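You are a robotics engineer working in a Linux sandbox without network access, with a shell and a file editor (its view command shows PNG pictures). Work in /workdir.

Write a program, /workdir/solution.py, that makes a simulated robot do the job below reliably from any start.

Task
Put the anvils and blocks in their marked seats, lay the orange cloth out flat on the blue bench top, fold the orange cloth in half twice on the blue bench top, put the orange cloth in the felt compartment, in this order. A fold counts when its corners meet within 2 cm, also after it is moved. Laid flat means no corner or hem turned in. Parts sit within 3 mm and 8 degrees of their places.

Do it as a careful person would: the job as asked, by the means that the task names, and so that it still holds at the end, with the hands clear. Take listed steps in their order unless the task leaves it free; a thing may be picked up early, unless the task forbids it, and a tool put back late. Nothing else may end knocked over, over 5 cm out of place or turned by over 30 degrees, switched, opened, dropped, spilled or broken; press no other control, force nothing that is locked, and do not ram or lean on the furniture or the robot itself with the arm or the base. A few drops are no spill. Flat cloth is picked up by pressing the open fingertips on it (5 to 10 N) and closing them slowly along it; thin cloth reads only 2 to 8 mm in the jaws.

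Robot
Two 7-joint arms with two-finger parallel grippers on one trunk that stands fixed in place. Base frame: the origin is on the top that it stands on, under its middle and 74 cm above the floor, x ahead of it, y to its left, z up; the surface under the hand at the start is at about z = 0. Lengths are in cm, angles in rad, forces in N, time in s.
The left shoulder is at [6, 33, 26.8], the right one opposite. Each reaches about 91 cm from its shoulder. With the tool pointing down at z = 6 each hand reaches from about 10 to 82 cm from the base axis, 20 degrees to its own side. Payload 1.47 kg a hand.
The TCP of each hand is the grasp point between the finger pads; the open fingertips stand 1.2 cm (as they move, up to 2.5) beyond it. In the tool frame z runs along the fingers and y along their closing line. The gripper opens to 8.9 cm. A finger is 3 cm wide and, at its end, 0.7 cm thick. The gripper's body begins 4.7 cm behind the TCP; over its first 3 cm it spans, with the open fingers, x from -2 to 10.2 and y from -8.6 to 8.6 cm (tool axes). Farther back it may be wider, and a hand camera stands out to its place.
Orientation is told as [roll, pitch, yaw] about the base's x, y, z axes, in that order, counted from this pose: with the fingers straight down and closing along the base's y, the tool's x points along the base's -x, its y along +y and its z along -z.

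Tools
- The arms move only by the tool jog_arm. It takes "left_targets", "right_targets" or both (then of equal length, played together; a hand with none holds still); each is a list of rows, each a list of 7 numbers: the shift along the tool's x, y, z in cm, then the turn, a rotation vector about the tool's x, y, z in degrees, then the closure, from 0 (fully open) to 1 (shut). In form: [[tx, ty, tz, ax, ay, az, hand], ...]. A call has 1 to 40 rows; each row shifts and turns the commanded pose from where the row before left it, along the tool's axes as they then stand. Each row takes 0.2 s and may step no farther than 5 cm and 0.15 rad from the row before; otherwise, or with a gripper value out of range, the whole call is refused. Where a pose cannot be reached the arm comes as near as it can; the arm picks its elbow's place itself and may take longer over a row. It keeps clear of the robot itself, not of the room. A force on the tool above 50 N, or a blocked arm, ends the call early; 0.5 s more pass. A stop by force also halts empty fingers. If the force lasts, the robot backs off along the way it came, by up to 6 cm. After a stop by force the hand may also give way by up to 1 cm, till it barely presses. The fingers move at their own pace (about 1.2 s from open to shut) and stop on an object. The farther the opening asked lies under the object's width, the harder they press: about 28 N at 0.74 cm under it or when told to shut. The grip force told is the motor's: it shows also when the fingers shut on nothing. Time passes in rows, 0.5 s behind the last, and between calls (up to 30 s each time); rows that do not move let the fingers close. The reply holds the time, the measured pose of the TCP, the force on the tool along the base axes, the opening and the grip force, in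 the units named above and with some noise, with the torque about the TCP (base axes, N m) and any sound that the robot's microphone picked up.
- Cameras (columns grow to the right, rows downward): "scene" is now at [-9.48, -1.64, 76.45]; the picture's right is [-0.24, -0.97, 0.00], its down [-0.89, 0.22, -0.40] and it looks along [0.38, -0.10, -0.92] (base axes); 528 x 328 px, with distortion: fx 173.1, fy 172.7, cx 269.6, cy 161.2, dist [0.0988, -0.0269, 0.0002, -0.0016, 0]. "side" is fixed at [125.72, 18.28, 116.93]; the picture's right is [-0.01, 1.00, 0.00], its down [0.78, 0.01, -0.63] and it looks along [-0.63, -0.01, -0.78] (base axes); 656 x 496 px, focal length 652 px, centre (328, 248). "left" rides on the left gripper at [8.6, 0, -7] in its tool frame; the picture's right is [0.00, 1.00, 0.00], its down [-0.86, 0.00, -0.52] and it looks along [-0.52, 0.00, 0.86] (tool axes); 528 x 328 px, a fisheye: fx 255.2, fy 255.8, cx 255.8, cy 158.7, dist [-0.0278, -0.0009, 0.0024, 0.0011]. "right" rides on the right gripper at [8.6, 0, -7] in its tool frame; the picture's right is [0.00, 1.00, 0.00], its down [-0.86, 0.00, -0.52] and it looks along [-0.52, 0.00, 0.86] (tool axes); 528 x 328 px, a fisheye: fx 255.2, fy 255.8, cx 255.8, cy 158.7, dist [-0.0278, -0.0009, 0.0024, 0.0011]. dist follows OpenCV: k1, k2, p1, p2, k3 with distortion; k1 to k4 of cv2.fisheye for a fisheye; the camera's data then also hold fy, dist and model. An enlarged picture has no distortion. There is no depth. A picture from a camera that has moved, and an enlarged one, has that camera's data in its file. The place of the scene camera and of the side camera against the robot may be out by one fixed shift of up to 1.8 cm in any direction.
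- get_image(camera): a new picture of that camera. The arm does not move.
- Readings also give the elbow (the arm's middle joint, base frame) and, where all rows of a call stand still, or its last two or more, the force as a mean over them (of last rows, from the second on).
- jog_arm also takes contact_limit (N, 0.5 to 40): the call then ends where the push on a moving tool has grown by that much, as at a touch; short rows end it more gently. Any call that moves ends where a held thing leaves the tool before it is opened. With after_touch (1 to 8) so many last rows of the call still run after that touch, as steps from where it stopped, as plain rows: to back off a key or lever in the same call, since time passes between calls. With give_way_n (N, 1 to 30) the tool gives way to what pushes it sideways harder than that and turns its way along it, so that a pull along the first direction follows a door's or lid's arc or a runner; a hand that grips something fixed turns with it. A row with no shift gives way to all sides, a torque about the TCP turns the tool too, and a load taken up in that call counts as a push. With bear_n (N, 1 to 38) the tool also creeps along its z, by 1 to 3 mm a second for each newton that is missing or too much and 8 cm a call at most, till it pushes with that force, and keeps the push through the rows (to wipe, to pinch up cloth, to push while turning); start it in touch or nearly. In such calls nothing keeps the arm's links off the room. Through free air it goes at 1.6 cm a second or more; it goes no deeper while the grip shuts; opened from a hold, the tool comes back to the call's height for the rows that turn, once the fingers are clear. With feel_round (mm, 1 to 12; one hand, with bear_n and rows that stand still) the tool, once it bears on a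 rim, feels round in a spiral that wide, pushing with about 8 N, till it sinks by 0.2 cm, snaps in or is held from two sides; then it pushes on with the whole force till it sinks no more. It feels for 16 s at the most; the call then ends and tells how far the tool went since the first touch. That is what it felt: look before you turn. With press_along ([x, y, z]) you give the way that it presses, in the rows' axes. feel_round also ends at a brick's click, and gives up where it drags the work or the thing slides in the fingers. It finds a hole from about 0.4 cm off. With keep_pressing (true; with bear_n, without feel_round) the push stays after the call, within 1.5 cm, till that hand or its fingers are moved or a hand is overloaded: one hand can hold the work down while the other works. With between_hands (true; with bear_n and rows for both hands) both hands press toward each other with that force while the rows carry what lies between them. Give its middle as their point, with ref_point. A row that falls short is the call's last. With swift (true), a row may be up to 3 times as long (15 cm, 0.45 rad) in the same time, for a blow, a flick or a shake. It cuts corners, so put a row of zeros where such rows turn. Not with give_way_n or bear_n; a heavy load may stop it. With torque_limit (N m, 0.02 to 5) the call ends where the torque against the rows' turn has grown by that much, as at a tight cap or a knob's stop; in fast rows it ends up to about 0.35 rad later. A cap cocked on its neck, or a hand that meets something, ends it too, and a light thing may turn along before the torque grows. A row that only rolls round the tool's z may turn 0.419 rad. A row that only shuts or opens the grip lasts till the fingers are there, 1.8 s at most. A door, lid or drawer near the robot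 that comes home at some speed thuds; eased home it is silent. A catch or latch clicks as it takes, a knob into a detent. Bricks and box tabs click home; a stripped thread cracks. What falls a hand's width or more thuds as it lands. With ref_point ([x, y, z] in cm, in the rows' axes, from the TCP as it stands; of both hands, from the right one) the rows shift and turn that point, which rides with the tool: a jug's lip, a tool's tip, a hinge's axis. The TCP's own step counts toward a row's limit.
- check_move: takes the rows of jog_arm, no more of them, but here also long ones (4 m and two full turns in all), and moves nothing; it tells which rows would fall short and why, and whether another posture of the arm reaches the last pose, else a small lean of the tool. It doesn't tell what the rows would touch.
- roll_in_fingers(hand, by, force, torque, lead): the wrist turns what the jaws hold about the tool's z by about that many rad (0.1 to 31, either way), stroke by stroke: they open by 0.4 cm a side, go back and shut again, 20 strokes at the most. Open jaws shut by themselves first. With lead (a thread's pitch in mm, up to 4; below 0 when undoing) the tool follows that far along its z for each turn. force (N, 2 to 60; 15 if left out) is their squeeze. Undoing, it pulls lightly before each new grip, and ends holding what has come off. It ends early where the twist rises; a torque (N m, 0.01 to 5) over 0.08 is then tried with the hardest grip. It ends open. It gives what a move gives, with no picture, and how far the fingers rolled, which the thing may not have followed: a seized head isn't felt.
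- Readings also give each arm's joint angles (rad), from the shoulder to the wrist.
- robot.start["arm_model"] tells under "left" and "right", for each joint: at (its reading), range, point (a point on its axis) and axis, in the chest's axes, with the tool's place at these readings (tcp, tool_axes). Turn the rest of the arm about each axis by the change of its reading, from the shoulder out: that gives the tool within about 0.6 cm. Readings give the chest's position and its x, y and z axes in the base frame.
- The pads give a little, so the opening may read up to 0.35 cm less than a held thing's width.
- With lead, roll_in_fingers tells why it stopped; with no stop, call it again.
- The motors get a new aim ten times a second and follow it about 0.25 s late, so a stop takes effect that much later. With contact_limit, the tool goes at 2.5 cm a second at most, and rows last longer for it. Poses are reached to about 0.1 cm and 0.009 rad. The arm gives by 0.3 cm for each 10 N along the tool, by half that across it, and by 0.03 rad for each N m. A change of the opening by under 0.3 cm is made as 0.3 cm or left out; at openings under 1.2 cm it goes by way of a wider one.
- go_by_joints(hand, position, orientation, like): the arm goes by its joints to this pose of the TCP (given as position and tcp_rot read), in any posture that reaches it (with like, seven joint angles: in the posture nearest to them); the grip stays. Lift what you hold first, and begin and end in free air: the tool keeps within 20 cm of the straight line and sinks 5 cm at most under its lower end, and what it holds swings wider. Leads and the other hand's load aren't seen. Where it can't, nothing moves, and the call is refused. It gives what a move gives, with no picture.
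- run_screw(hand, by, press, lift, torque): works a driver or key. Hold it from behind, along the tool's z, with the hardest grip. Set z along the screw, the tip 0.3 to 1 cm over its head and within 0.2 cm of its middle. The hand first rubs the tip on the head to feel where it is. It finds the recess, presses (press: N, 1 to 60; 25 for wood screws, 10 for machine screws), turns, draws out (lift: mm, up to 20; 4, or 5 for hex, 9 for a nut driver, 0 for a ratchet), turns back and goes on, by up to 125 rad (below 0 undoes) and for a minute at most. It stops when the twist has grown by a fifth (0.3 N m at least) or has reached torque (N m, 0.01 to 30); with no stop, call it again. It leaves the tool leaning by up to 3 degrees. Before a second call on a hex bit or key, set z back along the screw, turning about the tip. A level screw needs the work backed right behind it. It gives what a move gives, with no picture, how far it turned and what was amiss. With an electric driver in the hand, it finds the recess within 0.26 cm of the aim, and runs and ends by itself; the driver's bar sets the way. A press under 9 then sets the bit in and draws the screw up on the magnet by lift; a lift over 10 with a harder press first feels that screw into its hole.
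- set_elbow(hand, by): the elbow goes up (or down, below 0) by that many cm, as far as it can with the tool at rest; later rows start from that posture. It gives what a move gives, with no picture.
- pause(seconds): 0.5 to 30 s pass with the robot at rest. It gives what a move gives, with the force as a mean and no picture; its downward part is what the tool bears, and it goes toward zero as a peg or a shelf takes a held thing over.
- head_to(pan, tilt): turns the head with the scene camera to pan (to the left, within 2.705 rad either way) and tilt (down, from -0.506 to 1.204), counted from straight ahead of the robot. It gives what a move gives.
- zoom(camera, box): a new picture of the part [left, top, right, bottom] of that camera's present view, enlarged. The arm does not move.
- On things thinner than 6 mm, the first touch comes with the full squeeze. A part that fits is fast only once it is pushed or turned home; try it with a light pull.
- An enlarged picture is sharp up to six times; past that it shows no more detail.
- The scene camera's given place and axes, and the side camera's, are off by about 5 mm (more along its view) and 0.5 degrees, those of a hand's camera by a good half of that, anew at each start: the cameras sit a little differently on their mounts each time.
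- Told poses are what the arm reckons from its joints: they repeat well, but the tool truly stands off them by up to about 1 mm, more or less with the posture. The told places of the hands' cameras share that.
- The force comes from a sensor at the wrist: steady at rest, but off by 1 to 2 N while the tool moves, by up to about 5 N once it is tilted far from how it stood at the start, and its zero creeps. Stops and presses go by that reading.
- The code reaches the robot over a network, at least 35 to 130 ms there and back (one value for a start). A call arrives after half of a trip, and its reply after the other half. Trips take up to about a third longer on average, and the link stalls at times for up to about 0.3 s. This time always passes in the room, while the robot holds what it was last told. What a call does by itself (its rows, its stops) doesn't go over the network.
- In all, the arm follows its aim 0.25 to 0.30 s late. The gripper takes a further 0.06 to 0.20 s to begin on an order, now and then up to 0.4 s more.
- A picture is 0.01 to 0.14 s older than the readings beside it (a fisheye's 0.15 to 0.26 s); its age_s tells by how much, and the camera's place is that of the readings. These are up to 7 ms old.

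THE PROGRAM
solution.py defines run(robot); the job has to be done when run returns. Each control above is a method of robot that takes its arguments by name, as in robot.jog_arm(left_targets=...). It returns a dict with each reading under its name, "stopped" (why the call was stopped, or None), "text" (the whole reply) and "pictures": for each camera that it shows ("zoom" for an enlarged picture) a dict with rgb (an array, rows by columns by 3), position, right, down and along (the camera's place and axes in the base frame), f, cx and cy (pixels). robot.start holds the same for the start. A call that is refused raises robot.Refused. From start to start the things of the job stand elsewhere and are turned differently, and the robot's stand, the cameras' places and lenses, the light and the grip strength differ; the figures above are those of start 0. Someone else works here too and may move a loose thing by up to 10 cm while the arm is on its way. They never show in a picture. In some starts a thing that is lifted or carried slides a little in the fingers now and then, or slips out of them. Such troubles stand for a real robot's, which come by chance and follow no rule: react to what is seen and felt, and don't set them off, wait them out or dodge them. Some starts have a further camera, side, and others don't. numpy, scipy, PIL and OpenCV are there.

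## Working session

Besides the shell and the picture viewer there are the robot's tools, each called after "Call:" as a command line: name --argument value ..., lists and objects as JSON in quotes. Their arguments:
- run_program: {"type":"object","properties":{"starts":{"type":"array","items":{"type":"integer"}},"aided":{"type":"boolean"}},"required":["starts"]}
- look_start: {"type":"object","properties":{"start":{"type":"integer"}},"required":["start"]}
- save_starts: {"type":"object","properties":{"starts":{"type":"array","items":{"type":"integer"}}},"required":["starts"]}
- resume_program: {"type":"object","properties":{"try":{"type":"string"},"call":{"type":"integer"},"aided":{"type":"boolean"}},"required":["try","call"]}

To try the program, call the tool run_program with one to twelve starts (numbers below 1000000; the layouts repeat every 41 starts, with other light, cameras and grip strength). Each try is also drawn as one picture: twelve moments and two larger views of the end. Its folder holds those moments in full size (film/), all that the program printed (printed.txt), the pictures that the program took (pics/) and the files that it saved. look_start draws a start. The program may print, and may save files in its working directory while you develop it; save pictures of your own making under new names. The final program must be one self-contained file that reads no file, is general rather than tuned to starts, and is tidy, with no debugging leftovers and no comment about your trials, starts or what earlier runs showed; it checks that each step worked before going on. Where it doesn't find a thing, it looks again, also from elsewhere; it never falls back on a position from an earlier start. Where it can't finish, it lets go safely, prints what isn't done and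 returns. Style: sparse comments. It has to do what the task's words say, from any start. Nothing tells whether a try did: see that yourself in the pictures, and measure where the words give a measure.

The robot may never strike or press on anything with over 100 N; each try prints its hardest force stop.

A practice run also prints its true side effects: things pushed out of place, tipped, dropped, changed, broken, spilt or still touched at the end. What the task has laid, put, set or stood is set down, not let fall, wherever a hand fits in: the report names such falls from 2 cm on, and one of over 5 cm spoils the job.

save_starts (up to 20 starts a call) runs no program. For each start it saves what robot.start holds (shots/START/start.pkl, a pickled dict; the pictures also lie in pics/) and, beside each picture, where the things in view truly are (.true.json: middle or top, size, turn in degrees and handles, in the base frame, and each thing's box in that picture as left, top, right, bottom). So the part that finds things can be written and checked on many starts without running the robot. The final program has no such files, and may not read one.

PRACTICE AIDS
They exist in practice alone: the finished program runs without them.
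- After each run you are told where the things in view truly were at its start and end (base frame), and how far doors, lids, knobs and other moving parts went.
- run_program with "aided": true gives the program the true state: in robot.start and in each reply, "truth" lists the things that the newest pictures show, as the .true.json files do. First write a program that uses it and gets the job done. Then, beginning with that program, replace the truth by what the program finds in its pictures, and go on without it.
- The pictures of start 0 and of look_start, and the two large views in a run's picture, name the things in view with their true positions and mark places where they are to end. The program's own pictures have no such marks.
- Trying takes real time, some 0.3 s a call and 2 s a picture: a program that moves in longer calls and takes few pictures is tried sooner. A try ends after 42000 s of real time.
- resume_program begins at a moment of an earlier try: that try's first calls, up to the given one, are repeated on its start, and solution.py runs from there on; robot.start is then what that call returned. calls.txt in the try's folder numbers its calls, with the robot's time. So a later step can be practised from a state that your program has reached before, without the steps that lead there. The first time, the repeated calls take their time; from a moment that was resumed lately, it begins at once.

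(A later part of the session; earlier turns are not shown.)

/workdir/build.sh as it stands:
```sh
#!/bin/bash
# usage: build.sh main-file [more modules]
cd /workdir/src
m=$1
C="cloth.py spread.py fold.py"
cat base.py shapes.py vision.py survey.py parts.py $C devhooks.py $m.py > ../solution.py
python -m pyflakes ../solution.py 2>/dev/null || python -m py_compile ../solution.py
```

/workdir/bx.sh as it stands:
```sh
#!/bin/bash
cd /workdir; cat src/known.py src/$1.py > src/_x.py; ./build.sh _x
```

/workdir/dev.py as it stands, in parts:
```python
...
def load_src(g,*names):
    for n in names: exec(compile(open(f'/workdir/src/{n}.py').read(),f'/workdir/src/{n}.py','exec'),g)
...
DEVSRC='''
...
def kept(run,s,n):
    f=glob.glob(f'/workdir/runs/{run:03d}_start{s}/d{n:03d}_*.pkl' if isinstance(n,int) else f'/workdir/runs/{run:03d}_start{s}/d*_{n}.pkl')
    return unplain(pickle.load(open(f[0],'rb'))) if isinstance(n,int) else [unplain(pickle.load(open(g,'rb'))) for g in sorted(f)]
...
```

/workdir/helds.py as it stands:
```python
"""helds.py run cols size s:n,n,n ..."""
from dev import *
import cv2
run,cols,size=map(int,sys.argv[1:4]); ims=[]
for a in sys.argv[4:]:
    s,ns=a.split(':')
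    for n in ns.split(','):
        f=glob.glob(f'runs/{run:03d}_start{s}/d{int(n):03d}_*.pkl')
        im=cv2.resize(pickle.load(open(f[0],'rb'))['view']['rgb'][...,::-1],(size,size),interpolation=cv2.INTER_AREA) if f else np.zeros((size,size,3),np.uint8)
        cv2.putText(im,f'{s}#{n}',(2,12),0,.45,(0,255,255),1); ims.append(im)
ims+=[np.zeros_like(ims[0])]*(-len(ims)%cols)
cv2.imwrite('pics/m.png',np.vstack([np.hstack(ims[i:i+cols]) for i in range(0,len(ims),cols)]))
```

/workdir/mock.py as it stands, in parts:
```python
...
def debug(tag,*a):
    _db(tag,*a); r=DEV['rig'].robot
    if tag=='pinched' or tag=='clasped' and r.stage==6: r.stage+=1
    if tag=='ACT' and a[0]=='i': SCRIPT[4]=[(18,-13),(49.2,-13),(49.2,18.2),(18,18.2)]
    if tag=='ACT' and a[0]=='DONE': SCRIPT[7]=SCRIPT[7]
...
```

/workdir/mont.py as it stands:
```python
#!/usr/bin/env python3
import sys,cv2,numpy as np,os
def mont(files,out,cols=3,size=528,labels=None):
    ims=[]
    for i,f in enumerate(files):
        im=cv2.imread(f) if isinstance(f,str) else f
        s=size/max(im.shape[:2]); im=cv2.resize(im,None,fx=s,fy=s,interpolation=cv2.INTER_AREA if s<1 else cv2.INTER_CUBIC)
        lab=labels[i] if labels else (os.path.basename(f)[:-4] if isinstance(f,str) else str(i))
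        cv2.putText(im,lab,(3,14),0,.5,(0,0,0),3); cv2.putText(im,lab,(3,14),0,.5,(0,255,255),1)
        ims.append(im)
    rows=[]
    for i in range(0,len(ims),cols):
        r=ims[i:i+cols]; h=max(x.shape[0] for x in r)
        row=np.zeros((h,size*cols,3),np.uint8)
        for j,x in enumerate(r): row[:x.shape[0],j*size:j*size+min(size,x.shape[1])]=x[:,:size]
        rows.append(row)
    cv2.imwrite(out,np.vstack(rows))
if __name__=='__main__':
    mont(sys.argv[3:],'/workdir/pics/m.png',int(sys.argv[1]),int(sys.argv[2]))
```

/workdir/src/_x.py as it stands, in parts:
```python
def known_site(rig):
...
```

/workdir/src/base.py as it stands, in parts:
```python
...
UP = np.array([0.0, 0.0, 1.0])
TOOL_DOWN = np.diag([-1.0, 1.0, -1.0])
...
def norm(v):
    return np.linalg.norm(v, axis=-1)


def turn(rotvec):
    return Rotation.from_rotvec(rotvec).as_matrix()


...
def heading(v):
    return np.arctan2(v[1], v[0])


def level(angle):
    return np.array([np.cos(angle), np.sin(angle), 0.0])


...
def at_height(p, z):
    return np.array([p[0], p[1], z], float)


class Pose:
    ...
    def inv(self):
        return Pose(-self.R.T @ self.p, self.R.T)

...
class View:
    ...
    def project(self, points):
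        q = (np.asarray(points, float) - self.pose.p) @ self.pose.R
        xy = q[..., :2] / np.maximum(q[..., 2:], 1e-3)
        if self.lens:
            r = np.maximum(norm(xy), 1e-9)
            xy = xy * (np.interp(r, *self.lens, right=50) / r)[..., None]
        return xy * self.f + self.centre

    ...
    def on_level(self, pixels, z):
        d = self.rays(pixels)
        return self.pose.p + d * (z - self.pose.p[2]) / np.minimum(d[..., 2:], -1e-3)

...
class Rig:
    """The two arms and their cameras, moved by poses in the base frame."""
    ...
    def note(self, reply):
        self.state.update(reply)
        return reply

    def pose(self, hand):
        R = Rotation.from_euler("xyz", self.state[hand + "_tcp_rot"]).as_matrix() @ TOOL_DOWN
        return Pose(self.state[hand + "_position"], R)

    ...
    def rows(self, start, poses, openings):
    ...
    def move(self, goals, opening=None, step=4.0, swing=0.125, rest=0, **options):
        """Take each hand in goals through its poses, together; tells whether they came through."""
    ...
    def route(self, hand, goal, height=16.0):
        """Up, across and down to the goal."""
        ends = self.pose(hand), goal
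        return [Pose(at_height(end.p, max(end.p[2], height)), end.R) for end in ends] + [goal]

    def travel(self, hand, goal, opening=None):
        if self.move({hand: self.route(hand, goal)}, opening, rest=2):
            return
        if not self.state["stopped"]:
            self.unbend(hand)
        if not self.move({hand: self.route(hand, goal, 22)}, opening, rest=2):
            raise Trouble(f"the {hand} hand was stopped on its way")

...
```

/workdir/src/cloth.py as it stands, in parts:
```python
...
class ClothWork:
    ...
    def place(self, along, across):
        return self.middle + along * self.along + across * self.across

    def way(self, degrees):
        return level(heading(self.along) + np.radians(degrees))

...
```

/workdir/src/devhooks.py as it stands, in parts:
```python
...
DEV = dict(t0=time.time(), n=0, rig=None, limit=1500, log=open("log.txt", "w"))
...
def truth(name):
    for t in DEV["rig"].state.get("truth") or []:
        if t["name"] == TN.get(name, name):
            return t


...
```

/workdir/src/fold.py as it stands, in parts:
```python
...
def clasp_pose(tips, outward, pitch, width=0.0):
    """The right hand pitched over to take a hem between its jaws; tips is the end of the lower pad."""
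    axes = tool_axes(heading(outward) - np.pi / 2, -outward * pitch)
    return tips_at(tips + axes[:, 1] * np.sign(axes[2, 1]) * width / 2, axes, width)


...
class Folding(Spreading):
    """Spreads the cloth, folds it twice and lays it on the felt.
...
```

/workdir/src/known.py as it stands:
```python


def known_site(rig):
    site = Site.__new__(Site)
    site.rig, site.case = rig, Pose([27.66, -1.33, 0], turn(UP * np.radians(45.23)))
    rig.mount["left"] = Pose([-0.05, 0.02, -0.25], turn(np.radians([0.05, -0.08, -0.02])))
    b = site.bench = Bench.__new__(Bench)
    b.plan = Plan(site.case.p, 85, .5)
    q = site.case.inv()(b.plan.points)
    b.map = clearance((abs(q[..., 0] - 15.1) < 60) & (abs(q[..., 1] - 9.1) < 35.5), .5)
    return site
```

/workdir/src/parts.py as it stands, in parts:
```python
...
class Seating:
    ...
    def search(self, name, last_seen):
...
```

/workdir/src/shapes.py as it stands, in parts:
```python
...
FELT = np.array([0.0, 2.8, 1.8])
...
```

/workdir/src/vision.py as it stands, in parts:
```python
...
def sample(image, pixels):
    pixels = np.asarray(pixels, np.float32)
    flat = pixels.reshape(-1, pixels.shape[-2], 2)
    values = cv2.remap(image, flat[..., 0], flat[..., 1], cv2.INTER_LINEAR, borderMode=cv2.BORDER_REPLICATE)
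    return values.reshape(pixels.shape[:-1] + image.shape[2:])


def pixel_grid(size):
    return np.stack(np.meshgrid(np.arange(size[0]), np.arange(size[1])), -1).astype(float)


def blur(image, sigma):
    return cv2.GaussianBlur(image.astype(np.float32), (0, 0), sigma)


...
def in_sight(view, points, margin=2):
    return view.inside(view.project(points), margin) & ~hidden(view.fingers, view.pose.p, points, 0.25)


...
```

View /workdir/pics/m.png

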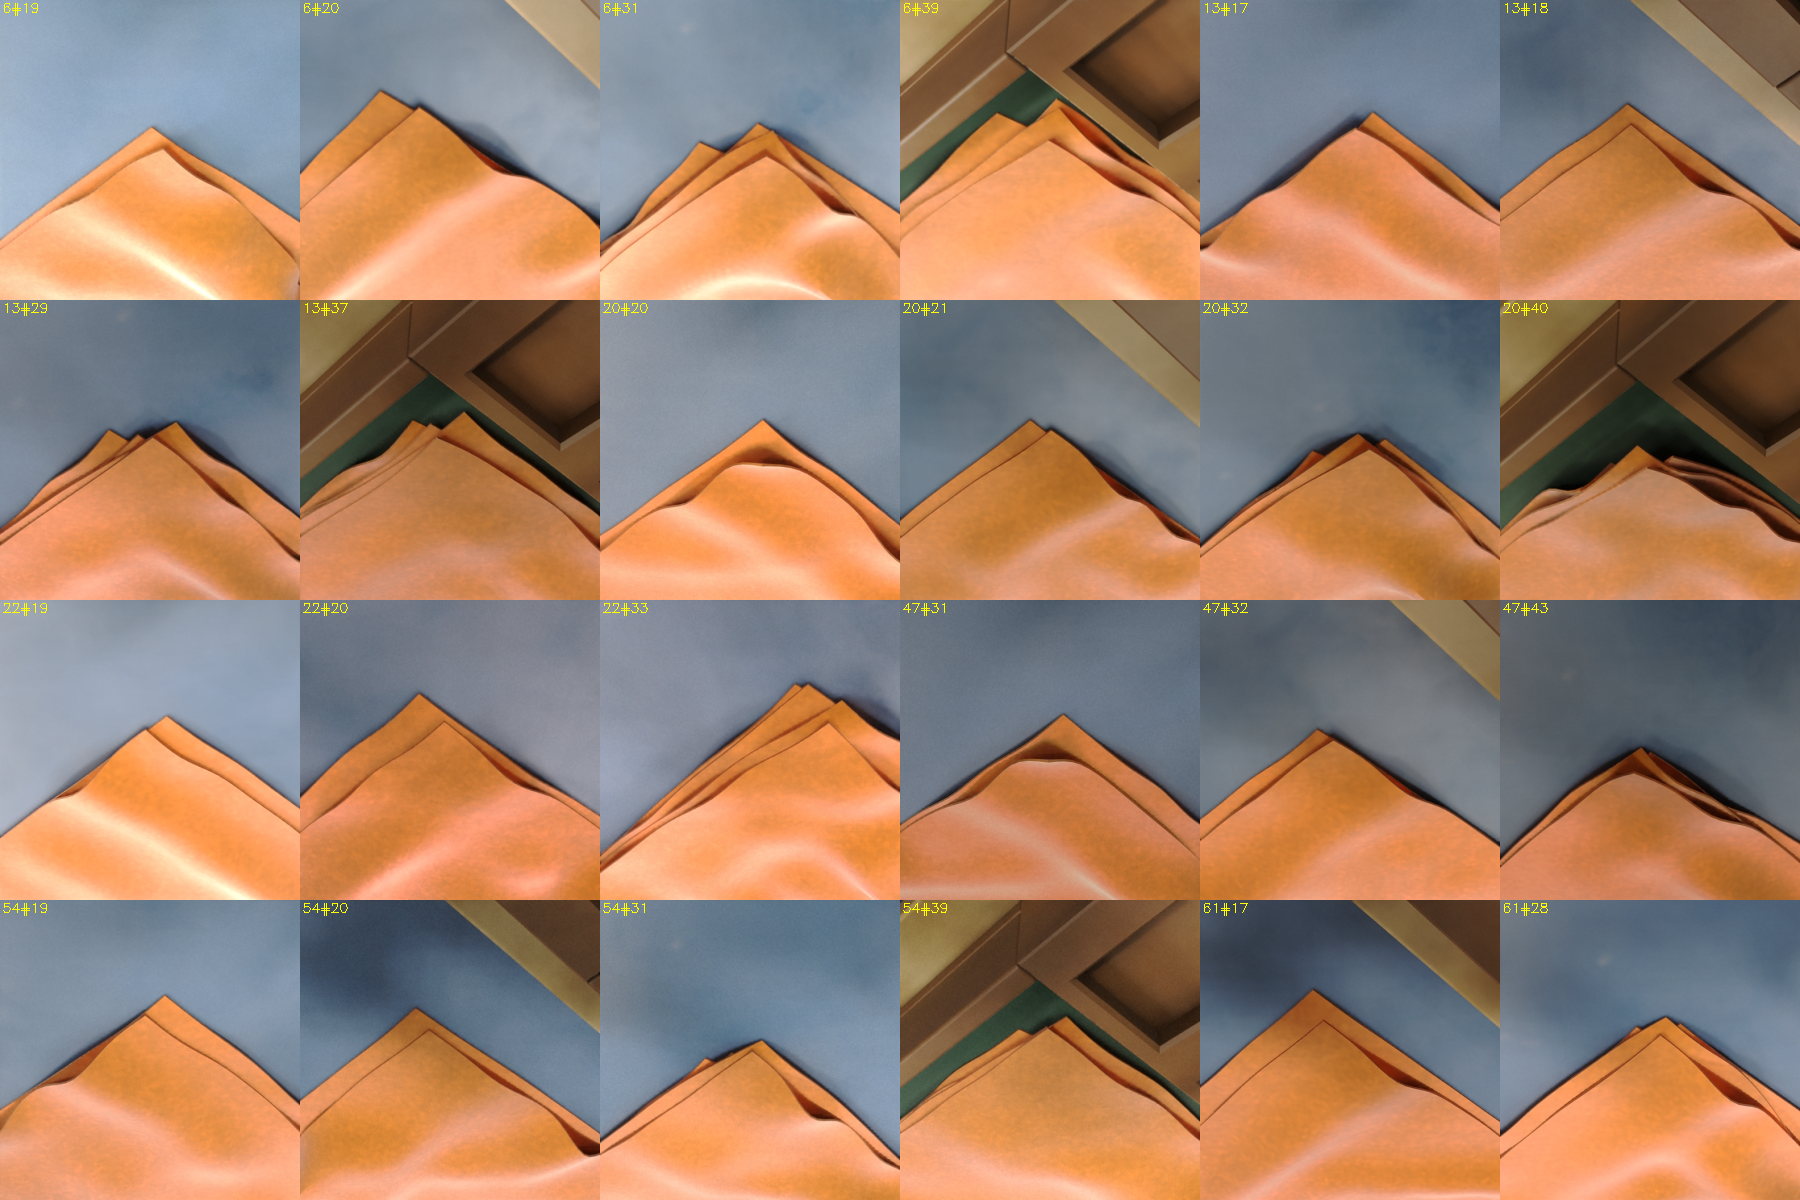

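```bash
cd /workdir
cat t16.py; for s in 47 88 20 6 13; do echo == $s; grep -E "look:|ACT|pinched" runs/033_start$s/log.txt | python -c "
import sys,re,ast
o=''
for l in sys.stdin:
    t=l.split('] ',1)[1]
    if t.startswith('look'): o+='\n '+t.split()[1]+str(ast.literal_eval(re.search(r'\((\[\[.*?\]\]), ',t)[1])[3 if $s!=13 else 0])
    elif t.startswith('ACT'):
        o+=' '+t.split()[1]
        if t.split()[1]=='f1': break
    else: o+=t[8:t.index(']')+1]
print(o[1:].replace('\n',' |'))"; done
```

```text
"""t16.py run:start:corner:n,n ... magnified corner patches"""
from dev import *
load_src(globals(),"base","shapes","vision","survey","cloth"); exec(DEVSRC)
ims=[]
for a in sys.argv[1:]:
    run,s,k,ns=a.split(':')
    for n in ns.split(','):
        d=kept(int(run),int(s),int(n)); v=d['view']; T=np.array([t for t in d['truth'] if t['name']=='orange cloth'][0]['own_corners']); t=T[int(k)]
        P=at_height(t,.3)+((pixel_grid([200,200])*0.04-4)*[1,-1])@np.array([level(np.pi/4),level(3*np.pi/4)])
        im=np.uint8(sample(v.rgb,v.project(P)))[...,::-1].copy(); cv2.circle(im,(100,100),2,(255,255,255),-1)
        cv2.putText(im,f'{s}#{n} z{t[2]:.1f} {norm(T-t)[[(int(k)+1)%4,int(k)-1]].round(1)}',(1,12),0,.4,(0,255,255),1); ims.append(im)
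ims+=[np.zeros_like(ims[0])]*(-len(ims)%8)
cv2.imwrite('pics/m.png',np.vstack([np.hstack(ims[i:i+8]) for i in range(0,len(ims),8)]))
== 47
 #1[32.2, -9.6, 0.1] D [0.29] | #4[30.2, 10.3, 1.6] R+ [0.21, 0.21] | #7[19.3, 19.8, 1.0] | #8[19.3, 19.8, 1.0] H- [0.21, 0.21] | #11[20.6, 12.0, 1.0] i | #12[38.2, -2.0, 1.5] D [0.15] | #15[34.4, 5.6, 0.1] R+ [0.21, 0.15] | #18[39.9, 10.1, 0.1] R- [0.21, 0.21] | #21[44.9, 10.2, 0.1] He [0.21, 0.21] | #24[47.5, -12.7, 1.0] i | #25[47.9, -13.5, 1.0] f1
== 88
 #1[32.0, -9.7, 0.1] D [0.65] | #4[32.2, 13.1, 0.1] R- [0.25, 0.19] | #7[13.3, -10.9, 1.1] R+ [0.19, 0.19] | #10[22.1, 15.4, 0.1] H- [0.25, 0.25] | #13[21.7, 10.0, 0.1] He [0.25, 0.19] | #16[45.9, 17.9, 0.5] He [0.25, 0.19] | #19[47.4, -13.6, 1.2] f1
== 20
 #1[28.8, -6.4, 0.1] D [0.22] | #4[40.7, -9.4, 3.1] D [0.4] | #7[35.6, -4.9, 1.8] R- [0.29, 0.22] | #10[44.2, -13.4, 3.1] R+ [0.22, 0.22] | #13[47.5, -10.4, 1.2] i i | #14[49.9, -10.9, 0.9] f1
== 6
 #1[32.2, -9.8, 0.1] D [0.31] | #4[29.8, 5.4, 0.9] R+ [0.23, 0.21] | #7[18.6, 16.9, 0.1] R+ [0.65, 0.21] | #10[50.2, 16.1, 0.9] He [0.21, 0.21] | #13[49.9, -13.7, 1.0] f1
== 13
 #1[32.9, 7.1, 1.1] D [0.4] | #4[50.9, 16.9, 0.9] D [0.23] | #7[44.2, -8.8, 0.1] R+e [0.27, 0.21] | #10[51.7, -12.8, 1.1] i | #11[51.7, -12.8, 1.1] f1
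```

```bash
cd /workdir; grep -n -A22 "look: #8 " runs/033_start47/log.txt | cut -c1-260 | grep -v " no:" | head -8;  grep -n -A12 "look: #11 " runs/033_start47/log.txt | cut -c1-260; python t16.py 33:47:3:4,7,11,15,18,21,24,25 33:88:3:4,7,10,13,16,19 33:13:0:7,10 33:20:3:4,7,10,13,14 33:6:3:7,10,13
```

```text
91:[111 923] look: #8 950.39 [[29.1, 30.7, 30.6, 30.1], [1.0, 0.3, 0.2, 1.2], [2.5, 1.8, 1.7, 1.7]] ([[48.8, 19.6, 0.1], [45.9, -10.6, 1.0], [15.1, -9.2, 0.3], [19.3, 19.8, 1.0]], 1.1, 0.95)
98-[111 923] ACT: H- 0.76 -93.50 28.08
99-[117 939] jog: {'left': ([64.97, 24.33,  2.52]), 'right': ([43.93,  5.83,  2.55])}  
100-[117 939] down: {'left': (([0.2, 0.2, 2.1]), ([ 0.06, -0.07, -0.03])), 'right': (([0.2, 0. , 3.3]), ([-0.03, -0.1 ,  0.  ]))} [np.float64(0.1), np.float64(-0.1)]
101-[120 968] jog: {'left': ([63.69, 25.8 ,  2.59]), 'right': ([42.56,  7.39,  2.61])}  
102-[120 968] closed: 4.30 [(0.21, 5.9), (0.21, 7.4)]
103-[121 985] jog: {'left': ([63.51, 25.92,  3.86]), 'right': ([42.33,  7.31,  3.86])}  
104-[121 985] pinched: [0.21, 0.21] [0.01, 0.0]
113:[138 1166] look: #11 946.96 [[28.8, 30.5, 29.8, 30.7], [0.8, 0.6, 0.3, 1.2], [2.4, 1.9, 1.9, 1.7]] ([[50.5, 13.3, 0.2], [49.2, -16.9, 0.1], [18.4, -17.1, 0.1], [20.6, 12.0, 1.0]], 1.0, 0.96)
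114-[138 1166] ACT: i [18.54 13.38  0.  ]
115-[143 1195] jog: {'left': ([36.04, 20.73,  2.58])}  
116-[143 1195] down: {'left': (([0.2, 0.2, 4.3]), ([ 0.03, -0.02, -0.02]))} [np.float64(0.3)]
117-[153 1339] jog: {'left': ([35.96, 20.84,  5.37])}  
118-[156 1372] jog: {'left': ([48.52, 26.26, 44.97]), 'right': ([ 43.87, -12.17,  20.97])}  
119-[156 1374] look: #12 262.74 [[11.0, 19.0, 15.7, 12.6], [2.6, 5.4, 0.9, 2.6], [1.7, 2.2, 2.2, 2.3]] ([[25.9, 10.2, 0.1], [42.5, -1.3, 0.1], [29.5, 12.5, 0.1], [38.2, -2.0, 1.5]], 3.9, 0.27)
120-[156 1374] no: left 5.63 0.00 0.14 34.16
121-[156 1374] no: right 2.67 0.36 0.36 63.28
122-[156 1374] no: left 5.63 0.00 0.14 34.16
123-[156 1374] no: right 1.51 0.60 0.60 65.07
124-[156 1374] no: left 4.19 0.00 0.17 39.28
125-[156 1374] no: right 3.26 0.60 0.60 65.07
```

View /workdir/pics/m.png

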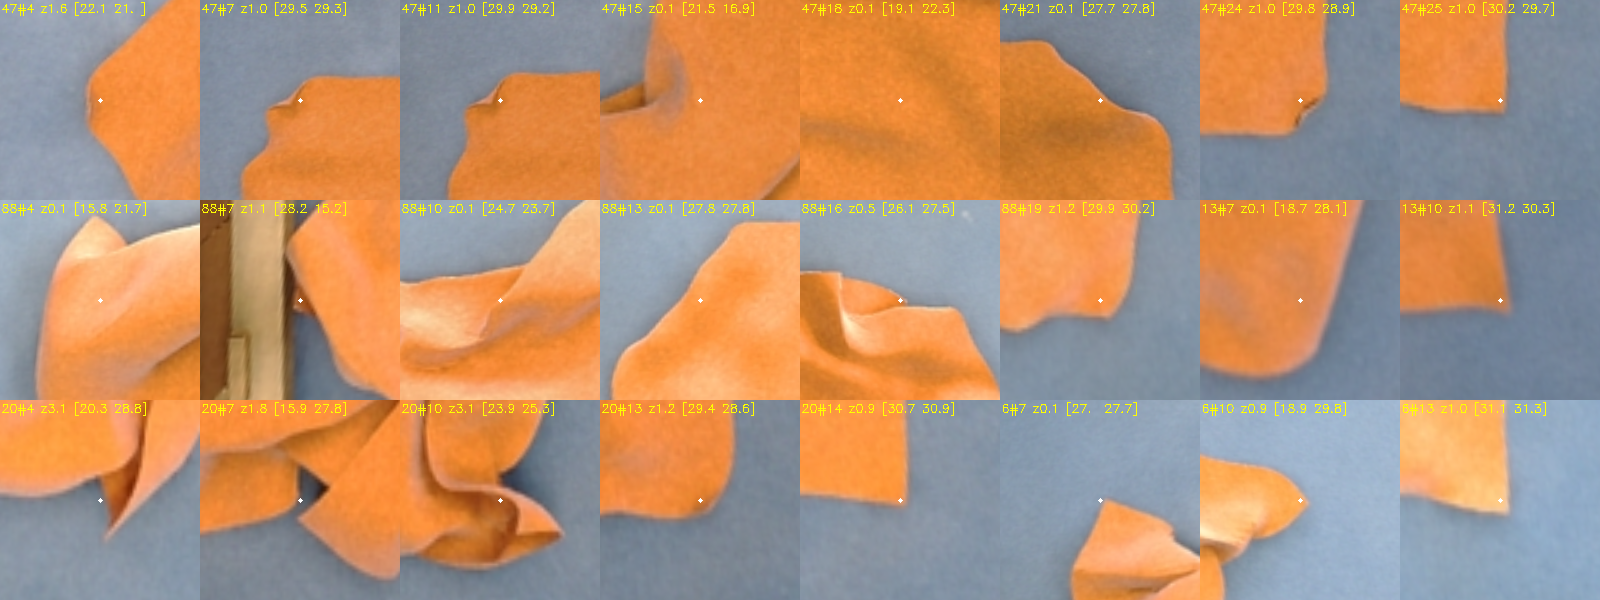

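```bash
cd /workdir; python - <<'E'
import pickle,numpy as np
s=pickle.load(open('shots/22/start.pkl','rb'))
m=s['arm_model']['right']
print(m.keys() if isinstance(m,dict) else type(m))
for k,v in m.items():
    print(k, v if not isinstance(v,list) or not isinstance(v[0],dict) else '\n'+'\n'.join(str(j) for j in v))
E
cat > src/exp11.py <<'E'


def run(robot):
    rig = DEV["rig"] = Rig(robot)
    DEV["limit"] = 500
    site = known_site(rig)
    site.case = Pose(at_height(truth("anvil case")["centre"], 0), turn(UP * np.pi / 4))
    Folding.find_brink = lambda *a: -26.8
    job = Folding(site)
    J = lambda tag: debug(tag, rig.state["right_joint angles"], site.case.inv()(rig.state["right_elbow"]))
    def joints(pose, like):
        try:
            rig.note(robot.go_by_joints(hand="right", position=pose.p.tolist(), orientation=Rotation.from_matrix(pose.R @ TOOL_DOWN).as_euler("xyz").tolist(), like=like))
            debug("went", rig.state["text"][:200])
        except robot.Refused as r:
            debug("REFUSED", str(r))
        J("joints")
    aside = rig.pose("right")
    J("aside")
    felt, outward, back, drop = site.case(FELT), job.way(-45), job.way(233), 18
    corner = job.place(-8, -29.5)
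    for like in ([2.7, -1.6, -2.05, 1.2, 0.15, 0.95, -0.37], [0.1, 1.25, 0, 1.1, 1.3, 1.4, -0.76]):
        joints(aside, like)
        rig.move({"right": rig.route("right", clasp_pose(corner - 3.2 * back + 8 * UP, back, 1.3), 16)}); J("wait")
        for by, z, pitch, in ((5, 9, 1.0), (10, 14, 0.6)):
            rig.move({"right": clasp_pose(corner - back * by + UP * z, back, pitch)}, step=2.5); J("up")
        rig.move({"right": clasp_pose(job.place(-9, -13) + UP * (drop + 9), job.way(255), 0.45)}, step=2.5); J("top")
        for by, z in ((-4, drop + 7), (-10.5, drop + 1.5), (2, 9), (6.1, 6)):
            rig.move({"right": clasp_pose(felt + outward * by + UP * z, outward, 0.45)}, step=2.5); J("over")
        rig.travel("right", aside); J("aside")
E
./bx.sh exp11
```

```text
dict_keys(['at', 'range', 'point', 'axis', 'slides', 'tcp', 'tool_axes'])
at [1.15506, -0.32044, -0.65048, 2.11604, -0.20054, 1.28927, -2.55656]
range [[-3.05433, 3.05433], [-2.02458, 2.05949], [-3.05433, 3.05433], [-0.05236, 3.15905], [-3.05433, 3.05433], [-1.65806, 3.10669], [-3.05433, 3.05433]]
point [[6.0, -33.0, 0.0], [6.0, -33.0, 0.0], [2.27, -41.44, 27.81], [6.78, -39.1, 29.13], [36.81, -21.02, 26.9], [36.81, -21.02, 26.9], [43.14, -16.83, 17.2]]
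axis [[0.0, 0.0, 1.0], [-0.9148, 0.4038, 0.0], [-0.1272, -0.2881, 0.9491], [-0.4959, 0.8472, 0.1907], [0.8004, 0.5311, -0.278], [-0.5531, 0.8331, -0.0007], [0.0002, -0.0007, -1.0]]
slides [False, False, False, False, False, False, False]
tcp [43.14, -16.84, 2.22]
tool_axes [[-1.0, -0.001, -0.0002], [-0.001, 1.0, -0.0007], [0.0002, -0.0007, -1.0]]
```

Call:
run_program --starts '[6,22]' --aided true

```text
start 6: the program ran to its end; ended at 59 s after 24 calls; force stops 0; side effects: none; picture: runs/034_start6/film.png
truly, at the start (base frame, cm): flat anvil middle [48.7, -9.9, 3.0], turned 65.0 degrees; vee anvil middle [38.0, -16.8, 3.5], turned 45.0 degrees; steel hardness block middle [33.4, -21.4, 2.1], turned 45.0 degrees; brass hardness block middle [42.6, -12.2, 2.1], turned 45.0 degrees; orange cloth middle [61.1, 23.1, 2.3], its own corners [[53.0, 24.2, 3.0], [61.9, 31.8, 2.1], [61.1, 28.2, 5.4], [57.2, 14.4, 0.1]], 22% lying open; blue bench top top [31.8, 15.6, 0.0], turned 45.0 degrees; felt compartment top [25.6, 0.5, 1.8], turned 45.0 degrees; anvil case middle [27.6, -1.5, 2.7], turned 45.0 degrees; anvil case work board middle [30.0, -3.9, 1.7], turned 45.0 degrees
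truly, at the end (base frame, cm): flat anvil middle [48.7, -9.9, 3.0], turned 65.0 degrees; vee anvil middle [38.0, -16.8, 3.5], turned 45.0 degrees; steel hardness block middle [33.4, -21.4, 2.1], turned 45.0 degrees; brass hardness block middle [42.6, -12.2, 2.1], turned 45.0 degrees; orange cloth middle [61.1, 23.1, 2.3], its own corners [[53.0, 24.2, 3.0], [61.9, 31.8, 2.1], [61.1, 28.2, 5.4], [57.2, 14.4, 0.1]], 22% lying open; blue bench top top [31.8, 15.6, 0.0], turned 45.0 degrees; felt compartment top [25.6, 0.5, 1.8], turned 45.0 degrees; anvil case middle [27.6, -1.5, 2.7], turned 45.0 degrees; anvil case work board middle [30.0, -3.9, 1.7], turned 45.0 degrees

start 22: the program ran to its end; ended at 55 s after 24 calls; force stops 0; side effects: none; picture: runs/034_start22/film.png
truly, at the start (base frame, cm): flat anvil middle [45.7, -16.2, 1.6], turned 62.0 degrees; vee anvil middle [30.9, -23.8, 3.5], turned 45.0 degrees; steel hardness block middle [26.2, -29.5, 2.1], turned 12.0 degrees; brass hardness block middle [38.8, -20.4, 2.1], turned 39.0 degrees; orange cloth middle [51.7, 15.5, 2.2], its own corners [[44.2, 17.2, 0.4], [56.2, 23.8, 1.3], [50.1, 22.5, 4.5], [49.0, 7.4, 0.1]], 23% lying open; blue bench top top [24.7, 8.5, 0.0], turned 45.0 degrees; felt compartment top [18.6, -6.5, 1.8], turned 45.0 degrees; anvil case middle [20.6, -8.6, 2.7], turned 45.0 degrees; anvil case work board middle [23.0, -11.0, 1.7], turned 45.0 degrees
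truly, at the end (base frame, cm): flat anvil middle [45.7, -16.2, 1.6], turned 62.0 degrees; vee anvil middle [30.9, -23.8, 3.5], turned 45.0 degrees; steel hardness block middle [26.2, -29.5, 2.1], turned 12.0 degrees; brass hardness block middle [38.8, -20.4, 2.1], turned 39.0 degrees; orange cloth middle [51.7, 15.5, 2.2], its own corners [[44.2, 17.2, 0.4], [56.2, 23.8, 1.3], [50.1, 22.5, 4.5], [49.0, 7.4, 0.1]], 23% lying open; blue bench top top [24.7, 8.5, 0.0], turned 45.0 degrees; felt compartment top [18.6, -6.5, 1.8], turned 45.0 degrees; anvil case middle [20.6, -8.6, 2.7], turned 45.0 degrees; anvil case work board middle [23.0, -11.0, 1.7], turned 45.0 degrees
```

```bash
cd /workdir; for s in 6 22; do grep -v "jog: {'right': ([^)]*)}  $" runs/034_start$s/log.txt | cut -c1-260; done
```

```text
[9 21] jog: {'left': ([58.61, 12.76, 38.07]), 'right': ([ 43.74, -11.99,  21.36])}  
[10 25] jog: {'left': ([59.21, 12.56, 38.12]), 'right': ([ 43.84, -12.09,  21.18])}  
[10 29] brink: -26.80 [33.55 -0.    0.  ]
[10 29] aside: [0.525, -0.103, -0.021, 2.204, -0.002, 1.042, -1.07] [-35.43  -7.72  56.5 ]
[12 36] went: time: 12.5 | left_position: [59.21, 12.56, 38.12] | left_tcp_rot: [-0.005, -0.003, -0.789] | left_ft_force: [0.2, -0.7, 0.1] | left_wrist_torque: [0.09, 0.02, 0.0] | left_width: 8.89 | left_finger_force: 0.1 | left
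[12 36] joints: [1.972, -0.524, -1.304, 2.175, -0.545, 1.178, -0.641] [-37.89 -21.33  52.9 ]
[17 48] wait: [2.573, -1.491, -1.939, 1.375, 0.082, 0.897, -0.23] [-26.45 -34.66  27.28]
[19 52] up: [2.677, -1.246, -2.042, 1.428, -0.016, 0.822, -0.014] [-24.11 -32.61  33.9 ]
[21 58] up: [2.981, -0.979, -2.218, 1.283, -0.176, 0.948, 0.353] [-18.87 -25.68  40.5 ]
[23 63] top: [3.005, -0.733, -2.082, 1.248, -0.194, 1.365, 0.262] [-20.93 -21.37  46.81]
[27 72] over: [2.274, -0.475, -1.168, 2.035, -0.023, 1.484, -0.377] [-33.66 -18.95  53.81]
[28 75] over: [2.215, -0.532, -1.037, 2.299, -0.021, 1.278, -0.286] [-34.86 -20.15  53.42]
[31 82] over: [2.716, -0.468, -1.824, 2.173, -0.105, 1.126, -0.581] [-27.73 -18.67  52.4 ]
[32 84] over: [2.859, -0.606, -2.002, 2.061, -0.229, 1.133, -0.569] [-24.47 -20.92  49.71]
[35 90] aside: [1.81, -0.323, -1.213, 2.19, -0.342, 1.094, -0.803] [-37.26 -16.06  55.21]
[37 95] went: time: 37.1 | left_position: [59.2, 12.56, 38.13] | left_tcp_rot: [0.0, 0.002, -0.789] | left_ft_force: [-0.2, -0.4, 0.0] | left_wrist_torque: [0.06, -0.03, 0.0] | left_width: 8.89 | left_finger_force: 0.0 | left_jo
[37 95] joints: [0.527, -0.105, -0.023, 2.206, -0.003, 1.042, -1.066] [-35.5   -7.62  56.52]
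[42 105] wait: [0.108, 1.025, 0.009, 1.288, 1.347, 1.405, -0.728] [-15.92 -24.39  37.49]
[44 109] up: [0.272, 0.869, -0.089, 1.354, 1.194, 1.22, -0.557] [-15.33 -20.03  41.7 ]
[45 113] up: [0.55, 0.78, -0.239, 1.236, 0.848, 1.134, -0.126] [-14.28 -13.85  44.01]
[48 119] top: [0.696, 0.527, -0.283, 1.218, 0.59, 1.471, -0.155] [-18.67 -10.19  49.62]
[51 127] over: [0.929, -0.15, -0.04, 2.032, 0.342, 1.552, -0.737] [-36.69  -7.13  56.62]
[53 130] over: [1.037, -0.234, -0.007, 2.279, 0.393, 1.36, -0.681] [-39.15  -7.5   56.51]
[55 136] over: [0.909, 0.147, -0.106, 2.152, 0.36, 1.189, -0.96] [-28.13  -6.36  55.01]
[56 139] over: [0.862, 0.29, -0.12, 2.054, 0.361, 1.168, -1.033] [-24.17  -6.65  53.4 ]
[59 145] aside: [0.731, -0.105, -0.22, 2.203, -0.028, 1.045, -1.051] [-35.57  -8.28  56.49]
[9 21] jog: {'left': ([58.87, 12.74, 37.64]), 'right': ([ 37.05, -19.17,  21.23])}  
[10 25] jog: {'left': ([59.23, 12.58, 37.83]), 'right': ([ 36.89, -19.19,  21.  ])}  
[10 28] brink: -26.80 [43.52  0.07  0.  ]
[10 28] aside: [0.829, -0.461, -0.372, 2.505, -0.185, 1.079, -0.991] [-36.14  -9.27  55.19]
[12 32] went: time: 11.6 | left_position: [59.24, 12.59, 37.84] | left_tcp_rot: [0.002, -0.002, -0.791] | left_ft_force: [-0.1, 0.1, -0.1] | left_wrist_torque: [-0.01, -0.02, 0.0] | left_width: 8.89 | left_finger_force: 0.0 | le
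[12 32] joints: [1.389, -0.668, -0.843, 2.48, -0.522, 1.197, -0.7] [-38.06 -18.95  52.  ]
[16 45] wait: [2.618, -1.401, -2.044, 1.363, 0.258, 0.92, -0.326] [-15.49 -34.01  29.39]
[18 49] up: [2.737, -1.147, -2.166, 1.435, 0.194, 0.822, -0.124] [-13.18 -31.25  36.2 ]
[19 53] up: [3.019, -0.935, -2.293, 1.288, -0.094, 0.937, 0.318] [ -8.7  -24.7   41.39]
[21 58] top: [3.004, -0.735, -2.082, 1.244, -0.19, 1.368, 0.255] [-10.89 -21.35  46.79]
[25 68] over: [1.927, -0.759, -0.766, 2.351, -0.059, 1.499, -0.225] [-31.54 -24.3   50.7 ]
[27 71] over: [1.923, -0.794, -0.679, 2.592, -0.019, 1.293, -0.141] [-32.17 -24.67  50.32]
[29 76] over: [2.066, -0.478, -1.227, 2.524, -0.094, 1.079, -0.565] [-26.24 -19.69  53.59]
[30 78] over: [2.304, -0.368, -1.546, 2.45, -0.052, 1.019, -0.716] [-22.83 -17.6   54.22]
[32 84] aside: [1.496, -0.745, -0.913, 2.47, -0.602, 1.251, -0.627] [-38.18 -21.5   50.48]
[34 89] went: time: 34.3 | left_position: [59.24, 12.59, 37.82] | left_tcp_rot: [0.002, -0.002, -0.791] | left_ft_force: [0.0, 0.2, 0.3] | left_wrist_torque: [-0.04, -0.01, 0.0] | left_width: 8.89 | left_finger_force: 0.1 | left
[34 89] joints: [0.417, -0.426, 0.002, 2.506, 0.002, 1.065, -1.154] [-34.37  -4.24  55.7 ]
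[39 100] wait: [0.119, 1.025, -0.01, 1.288, 1.361, 1.412, -0.731] [ -5.81 -24.19  37.59]
[41 103] up: [0.305, 0.874, -0.141, 1.351, 1.227, 1.244, -0.564] [ -5.03 -19.44  41.6 ]
[42 107] up: [0.583, 0.784, -0.291, 1.234, 0.881, 1.148, -0.134] [ -4.11 -13.29  44.03]
[44 112] top: [0.7, 0.515, -0.286, 1.236, 0.593, 1.463, -0.161] [ -8.92 -10.03  49.79]
[48 121] over: [1.052, -0.49, -0.113, 2.332, 0.307, 1.567, -0.656] [-36.27  -9.99  55.09]
[50 125] over: [1.1, -0.59, -0.002, 2.571, 0.408, 1.4, -0.593] [-38.91 -10.6   54.1 ]
[52 132] over: [0.983, -0.159, -0.166, 2.51, 0.333, 1.129, -0.948] [-26.94  -7.71  56.59]
[53 136] over: [0.942, -0.002, -0.202, 2.436, 0.344, 1.073, -1.049] [-22.35  -7.21  56.1 ]
[55 142] aside: [0.763, -0.457, -0.309, 2.508, -0.155, 1.077, -1.011] [-36.06  -8.33  55.3 ]
```

```bash
cd /workdir; for s in 6 47 88 13 54 95 20 61 102 22 63; do echo $s $(grep -A14 "clasped: 0.[12]" runs/033_start$s/log.txt | grep -E "closed|pinched|peek" | cut -d']' -f2-3 | cut -c1-40); done; python helds.py 33 5 340 102:21,22,23,24,25,26 95:31,32 22:23 63:37
```

```text
6 closed: 3.90 [(0.29, 8.6)] pinched: [0.29] [0.0 peek: #24 [0.29, 0.23] ([[15.0, -8.9, 3 peek: #25 [0.29, 0.23] ([[44.7, -6.4, 1
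47 closed: 3.90 [(0.44, 7.4)] pinched: [0.25] [0.01 peek: #36 [0.25, 0.25] ([[15.4, -10.0, peek: #37 [0.25, 0.25] ([[45.0, -7.5, 1
88 closed: 3.90 [(0.31, 7.8)] pinched: [0.31] [0.01 peek: #30 [0.31, 0.19] ([[14.9, -9.5, 3 peek: #31 [0.31, 0.19] ([[44.5, -7.0, 1
13 closed: 3.90 [(0.23, 7.6)] pinched: [0.23] [0.0 peek: #22 [0.23, 0.23] ([[18.2, -9.3, 2 peek: #23 [0.23, 0.23] ([[28.5, -7.5, 0
54 closed: 3.90 [(0.25, 7.0)] pinched: [0.2] [0.01 peek: #24 [0.2, 0.25] ([[18.3, -10.1, 2 peek: #25 [0.2, 0.25] ([[27.7, -7.5, 0.
95 closed: 3.90 [(0.82, 7.1)] pinched: [0.17] [0.01 peek: #31 [0.17, 0.2] ([[17.7, -11.2, 2 peek: #32 [0.17, 0.2] ([[25.7, -9.3, 0.
20 closed: 3.90 [(0.61, 6.1)] pinched: [0.61] [0.0 peek: #25 [0.61, 0.25] ([[15.2, -9.9, 3 peek: #26 [0.61, 0.25] ([[44.7, -7.4, 1
61 closed: 3.90 [(0.48, 7.3)] pinched: [0.48] [0.01 peek: #21 [0.48, 0.2] ([[15.1, -10.0, 3 peek: #22 [0.48, 0.2] ([[44.9, -7.5, 15
102 closed: 3.90 [(0.16, 6.7)] pinched: [0.16] [0.01 peek: #24 [0.16, 0.24] ([[14.6, -9.2, 3 peek: #25 [0.16, 0.24] ([[44.2, -6.7, 1
22 closed: 3.90 [(0.2, 7.3)] pinched: [0.2] [0.0 peek: #26 [0.2, 0.2] ([[25.5, -5.3, 32. peek: #27 [0.2, 0.2] ([[55.2, -5.5, 15.
63 closed: 3.90 [(0.28, 7.8)] pinched: [0.28] [0.01 peek: #30 [0.28, 0.24] ([[25.5, -9.9, 3 peek: #31 [0.28, 0.24] ([[54.8, -7.4, 1
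```

View /workdir/pics/m.png

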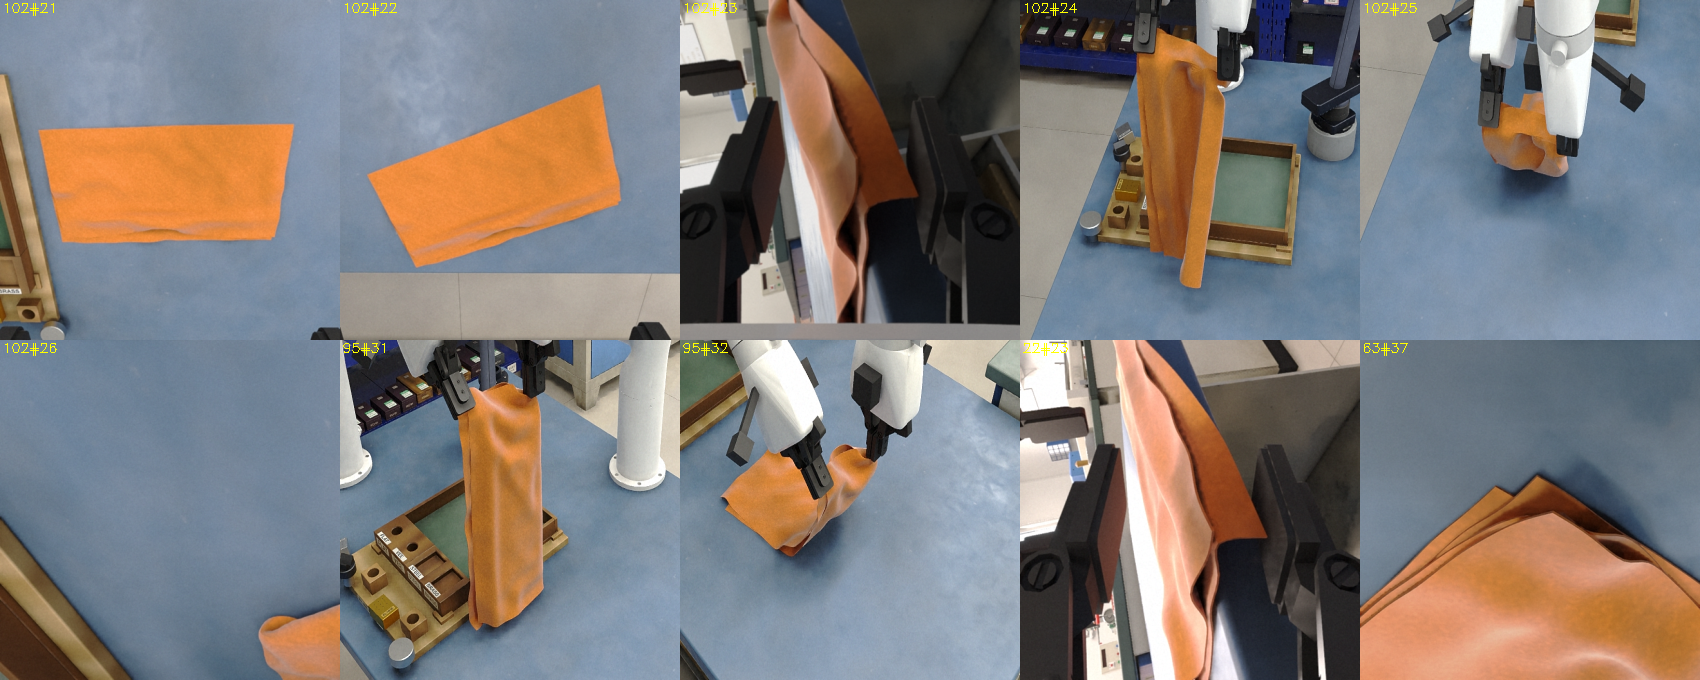

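```bash
cd /workdir
cat > t18.py <<'E'
from dev import *
load_src(globals(),"base","shapes","vision","survey","cloth"); exec(DEVSRC)
exec(open('src/chev.py').read())
def debug(*a): pass
ims=[];rows=[]
for g in sorted(sum([glob.glob(f'runs/{int(r):03d}_start*/d*_front.pkl') for r in sys.argv[1].split(',')],[])):
    run,s,n=int(g[5:8]),int(g.split('start')[1].split('/')[0]),int(g.split('/d')[-1][:3])
    d=kept(run,s,n); v=d['view']; T=np.array([t for t in d['truth'] if t['name']=='orange cloth'][0]['own_corners'])
    T=T[norm(T-d['corner'])<9]
    if len(sys.argv)>2 and str(len(T)) not in sys.argv[2]: continue
    t0=time.time(); DBG={}
    P=layer_corners(v,d['corner'],d['inward']); 
    err=norm(T[:,None]-T).max(); est=norm(P[:,None]-P).max() if len(P) else -1
    TP=v.on_level(v.project(T),d['corner'][2]+.3); app=norm(TP[:,None]-TP).max()
    rows.append((err,app,est,len(P),len(T),s,n))
    im=v.rgb[::-1,::-1,::-1].copy()
    for q in v.project(T): cv2.circle(im,tuple(np.int32(527-q).tolist()),4,(255,255,255),-1)
    for q,sc in zip(v.project(P),DBG['sc']):
        cv2.circle(im,tuple(np.int32(527-q).tolist()),10,(0,255,0),2); cv2.putText(im,'%d'%(sc*100),tuple(np.int32(527-q+[-10,32]).tolist()),0,.7,(0,255,0),2)
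    im=cv2.resize(im[64:464,14:514],(300,240),interpolation=cv2.INTER_AREA)
    cv2.putText(im,f'{s}#{n} true {err:.2f} est {est:.2f}',(1,12),0,.45,(0,0,0),1)
    if len(sys.argv)>3: im=np.vstack([im,cv2.resize(np.uint8(np.clip(DBG['edge'],0,1)*255),(300,300))[...,None].repeat(3,2)])
    ims.append(im)
print(time.time()-t0)
print('; '.join('%.2f %.2f %.2f %d/%d %d#%d'%r for r in sorted(rows)))
ims+=[np.zeros_like(ims[0])]*(-len(ims)%6)
cv2.imwrite('pics/m.png',np.vstack([np.hstack(ims[i:i+6]) for i in range(0,len(ims),6)]))
E
cat > src/chev.py <<'E'
def layer_corners(view, corner, inward):
    """Where the layers' corners show in a view from in front: from each, two edges run inward at about right angles."""
    cell, angles = 0.04, np.radians(np.arange(-30, 121, 7.5))
    grid = pixel_grid([220, 220])
    places = corner + 0.3 * UP + (grid * cell - 3.2) @ [level(heading(inward) + s * np.pi / 4) for s in (-1, 1)]
    tone = np.log(sample(blur(view.rgb, 1.2), view.project(places)) + 20)
    gx, gy = (cv2.Scharr(tone, -1, *d) / 32 for d in ((1, 0), (0, 1)))
    floor, seen, legs = 2 * np.median(norm(np.hypot(gx, gy))), in_sight(view, places, 4), []
    for angle in angles:
        along, across = level(angle)[:2], level(angle + np.pi / 2)[:2]
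        edge = norm(gx * across[0] + gy * across[1]) - 2 * norm(gx * along[0] + gy * along[1])
        edge = cv2.dilate(np.float32(np.clip((edge - floor) / 0.02, 0, 1) * seen), np.ones((2, 2)))
        DBG["edge"] = np.maximum(DBG.get("edge", 0), edge)
        ahead, behind = (np.mean([sample(edge, grid + along * s) for s in steps], 0) for steps in (range(1, 11), range(-9, -4)))
        legs.append(ahead - 0.3 * behind)
    score = blur(np.max([np.minimum(legs[i], legs[j]) for i, j in combinations(range(len(angles)), 2) if 9 <= j - i <= 17], 0), 1.5)
    peaks = (score == ndimage.maximum_filter(score, 13)) & (score > 0.42)
    DBG["sc"] = score[peaks]
    return places[peaks]
E
python t18.py 33 4 e
```

```text
0.40374040603637695
1.03 1.13 1.32 4/4 47#43; 1.32 1.30 5.33 4/4 61#28; 1.50 1.80 1.61 3/4 22#33; 1.55 1.53 3.16 8/4 13#37; 1.62 1.59 3.16 7/4 54#39; 1.83 1.79 3.26 7/4 6#39; 2.02 2.00 5.52 6/4 54#31; 2.04 2.01 2.04 4/4 13#29; 2.15 1.88 3.30 7/4 88#37; 2.20 2.22 5.67 10/4 63#37; 2.28 2.25 2.38 5/4 20#32; 2.28 2.25 6.15 7/4 6#31; 2.62 1.98 6.85 13/4 20#40; 2.97 2.88 6.44 10/4 95#41
```

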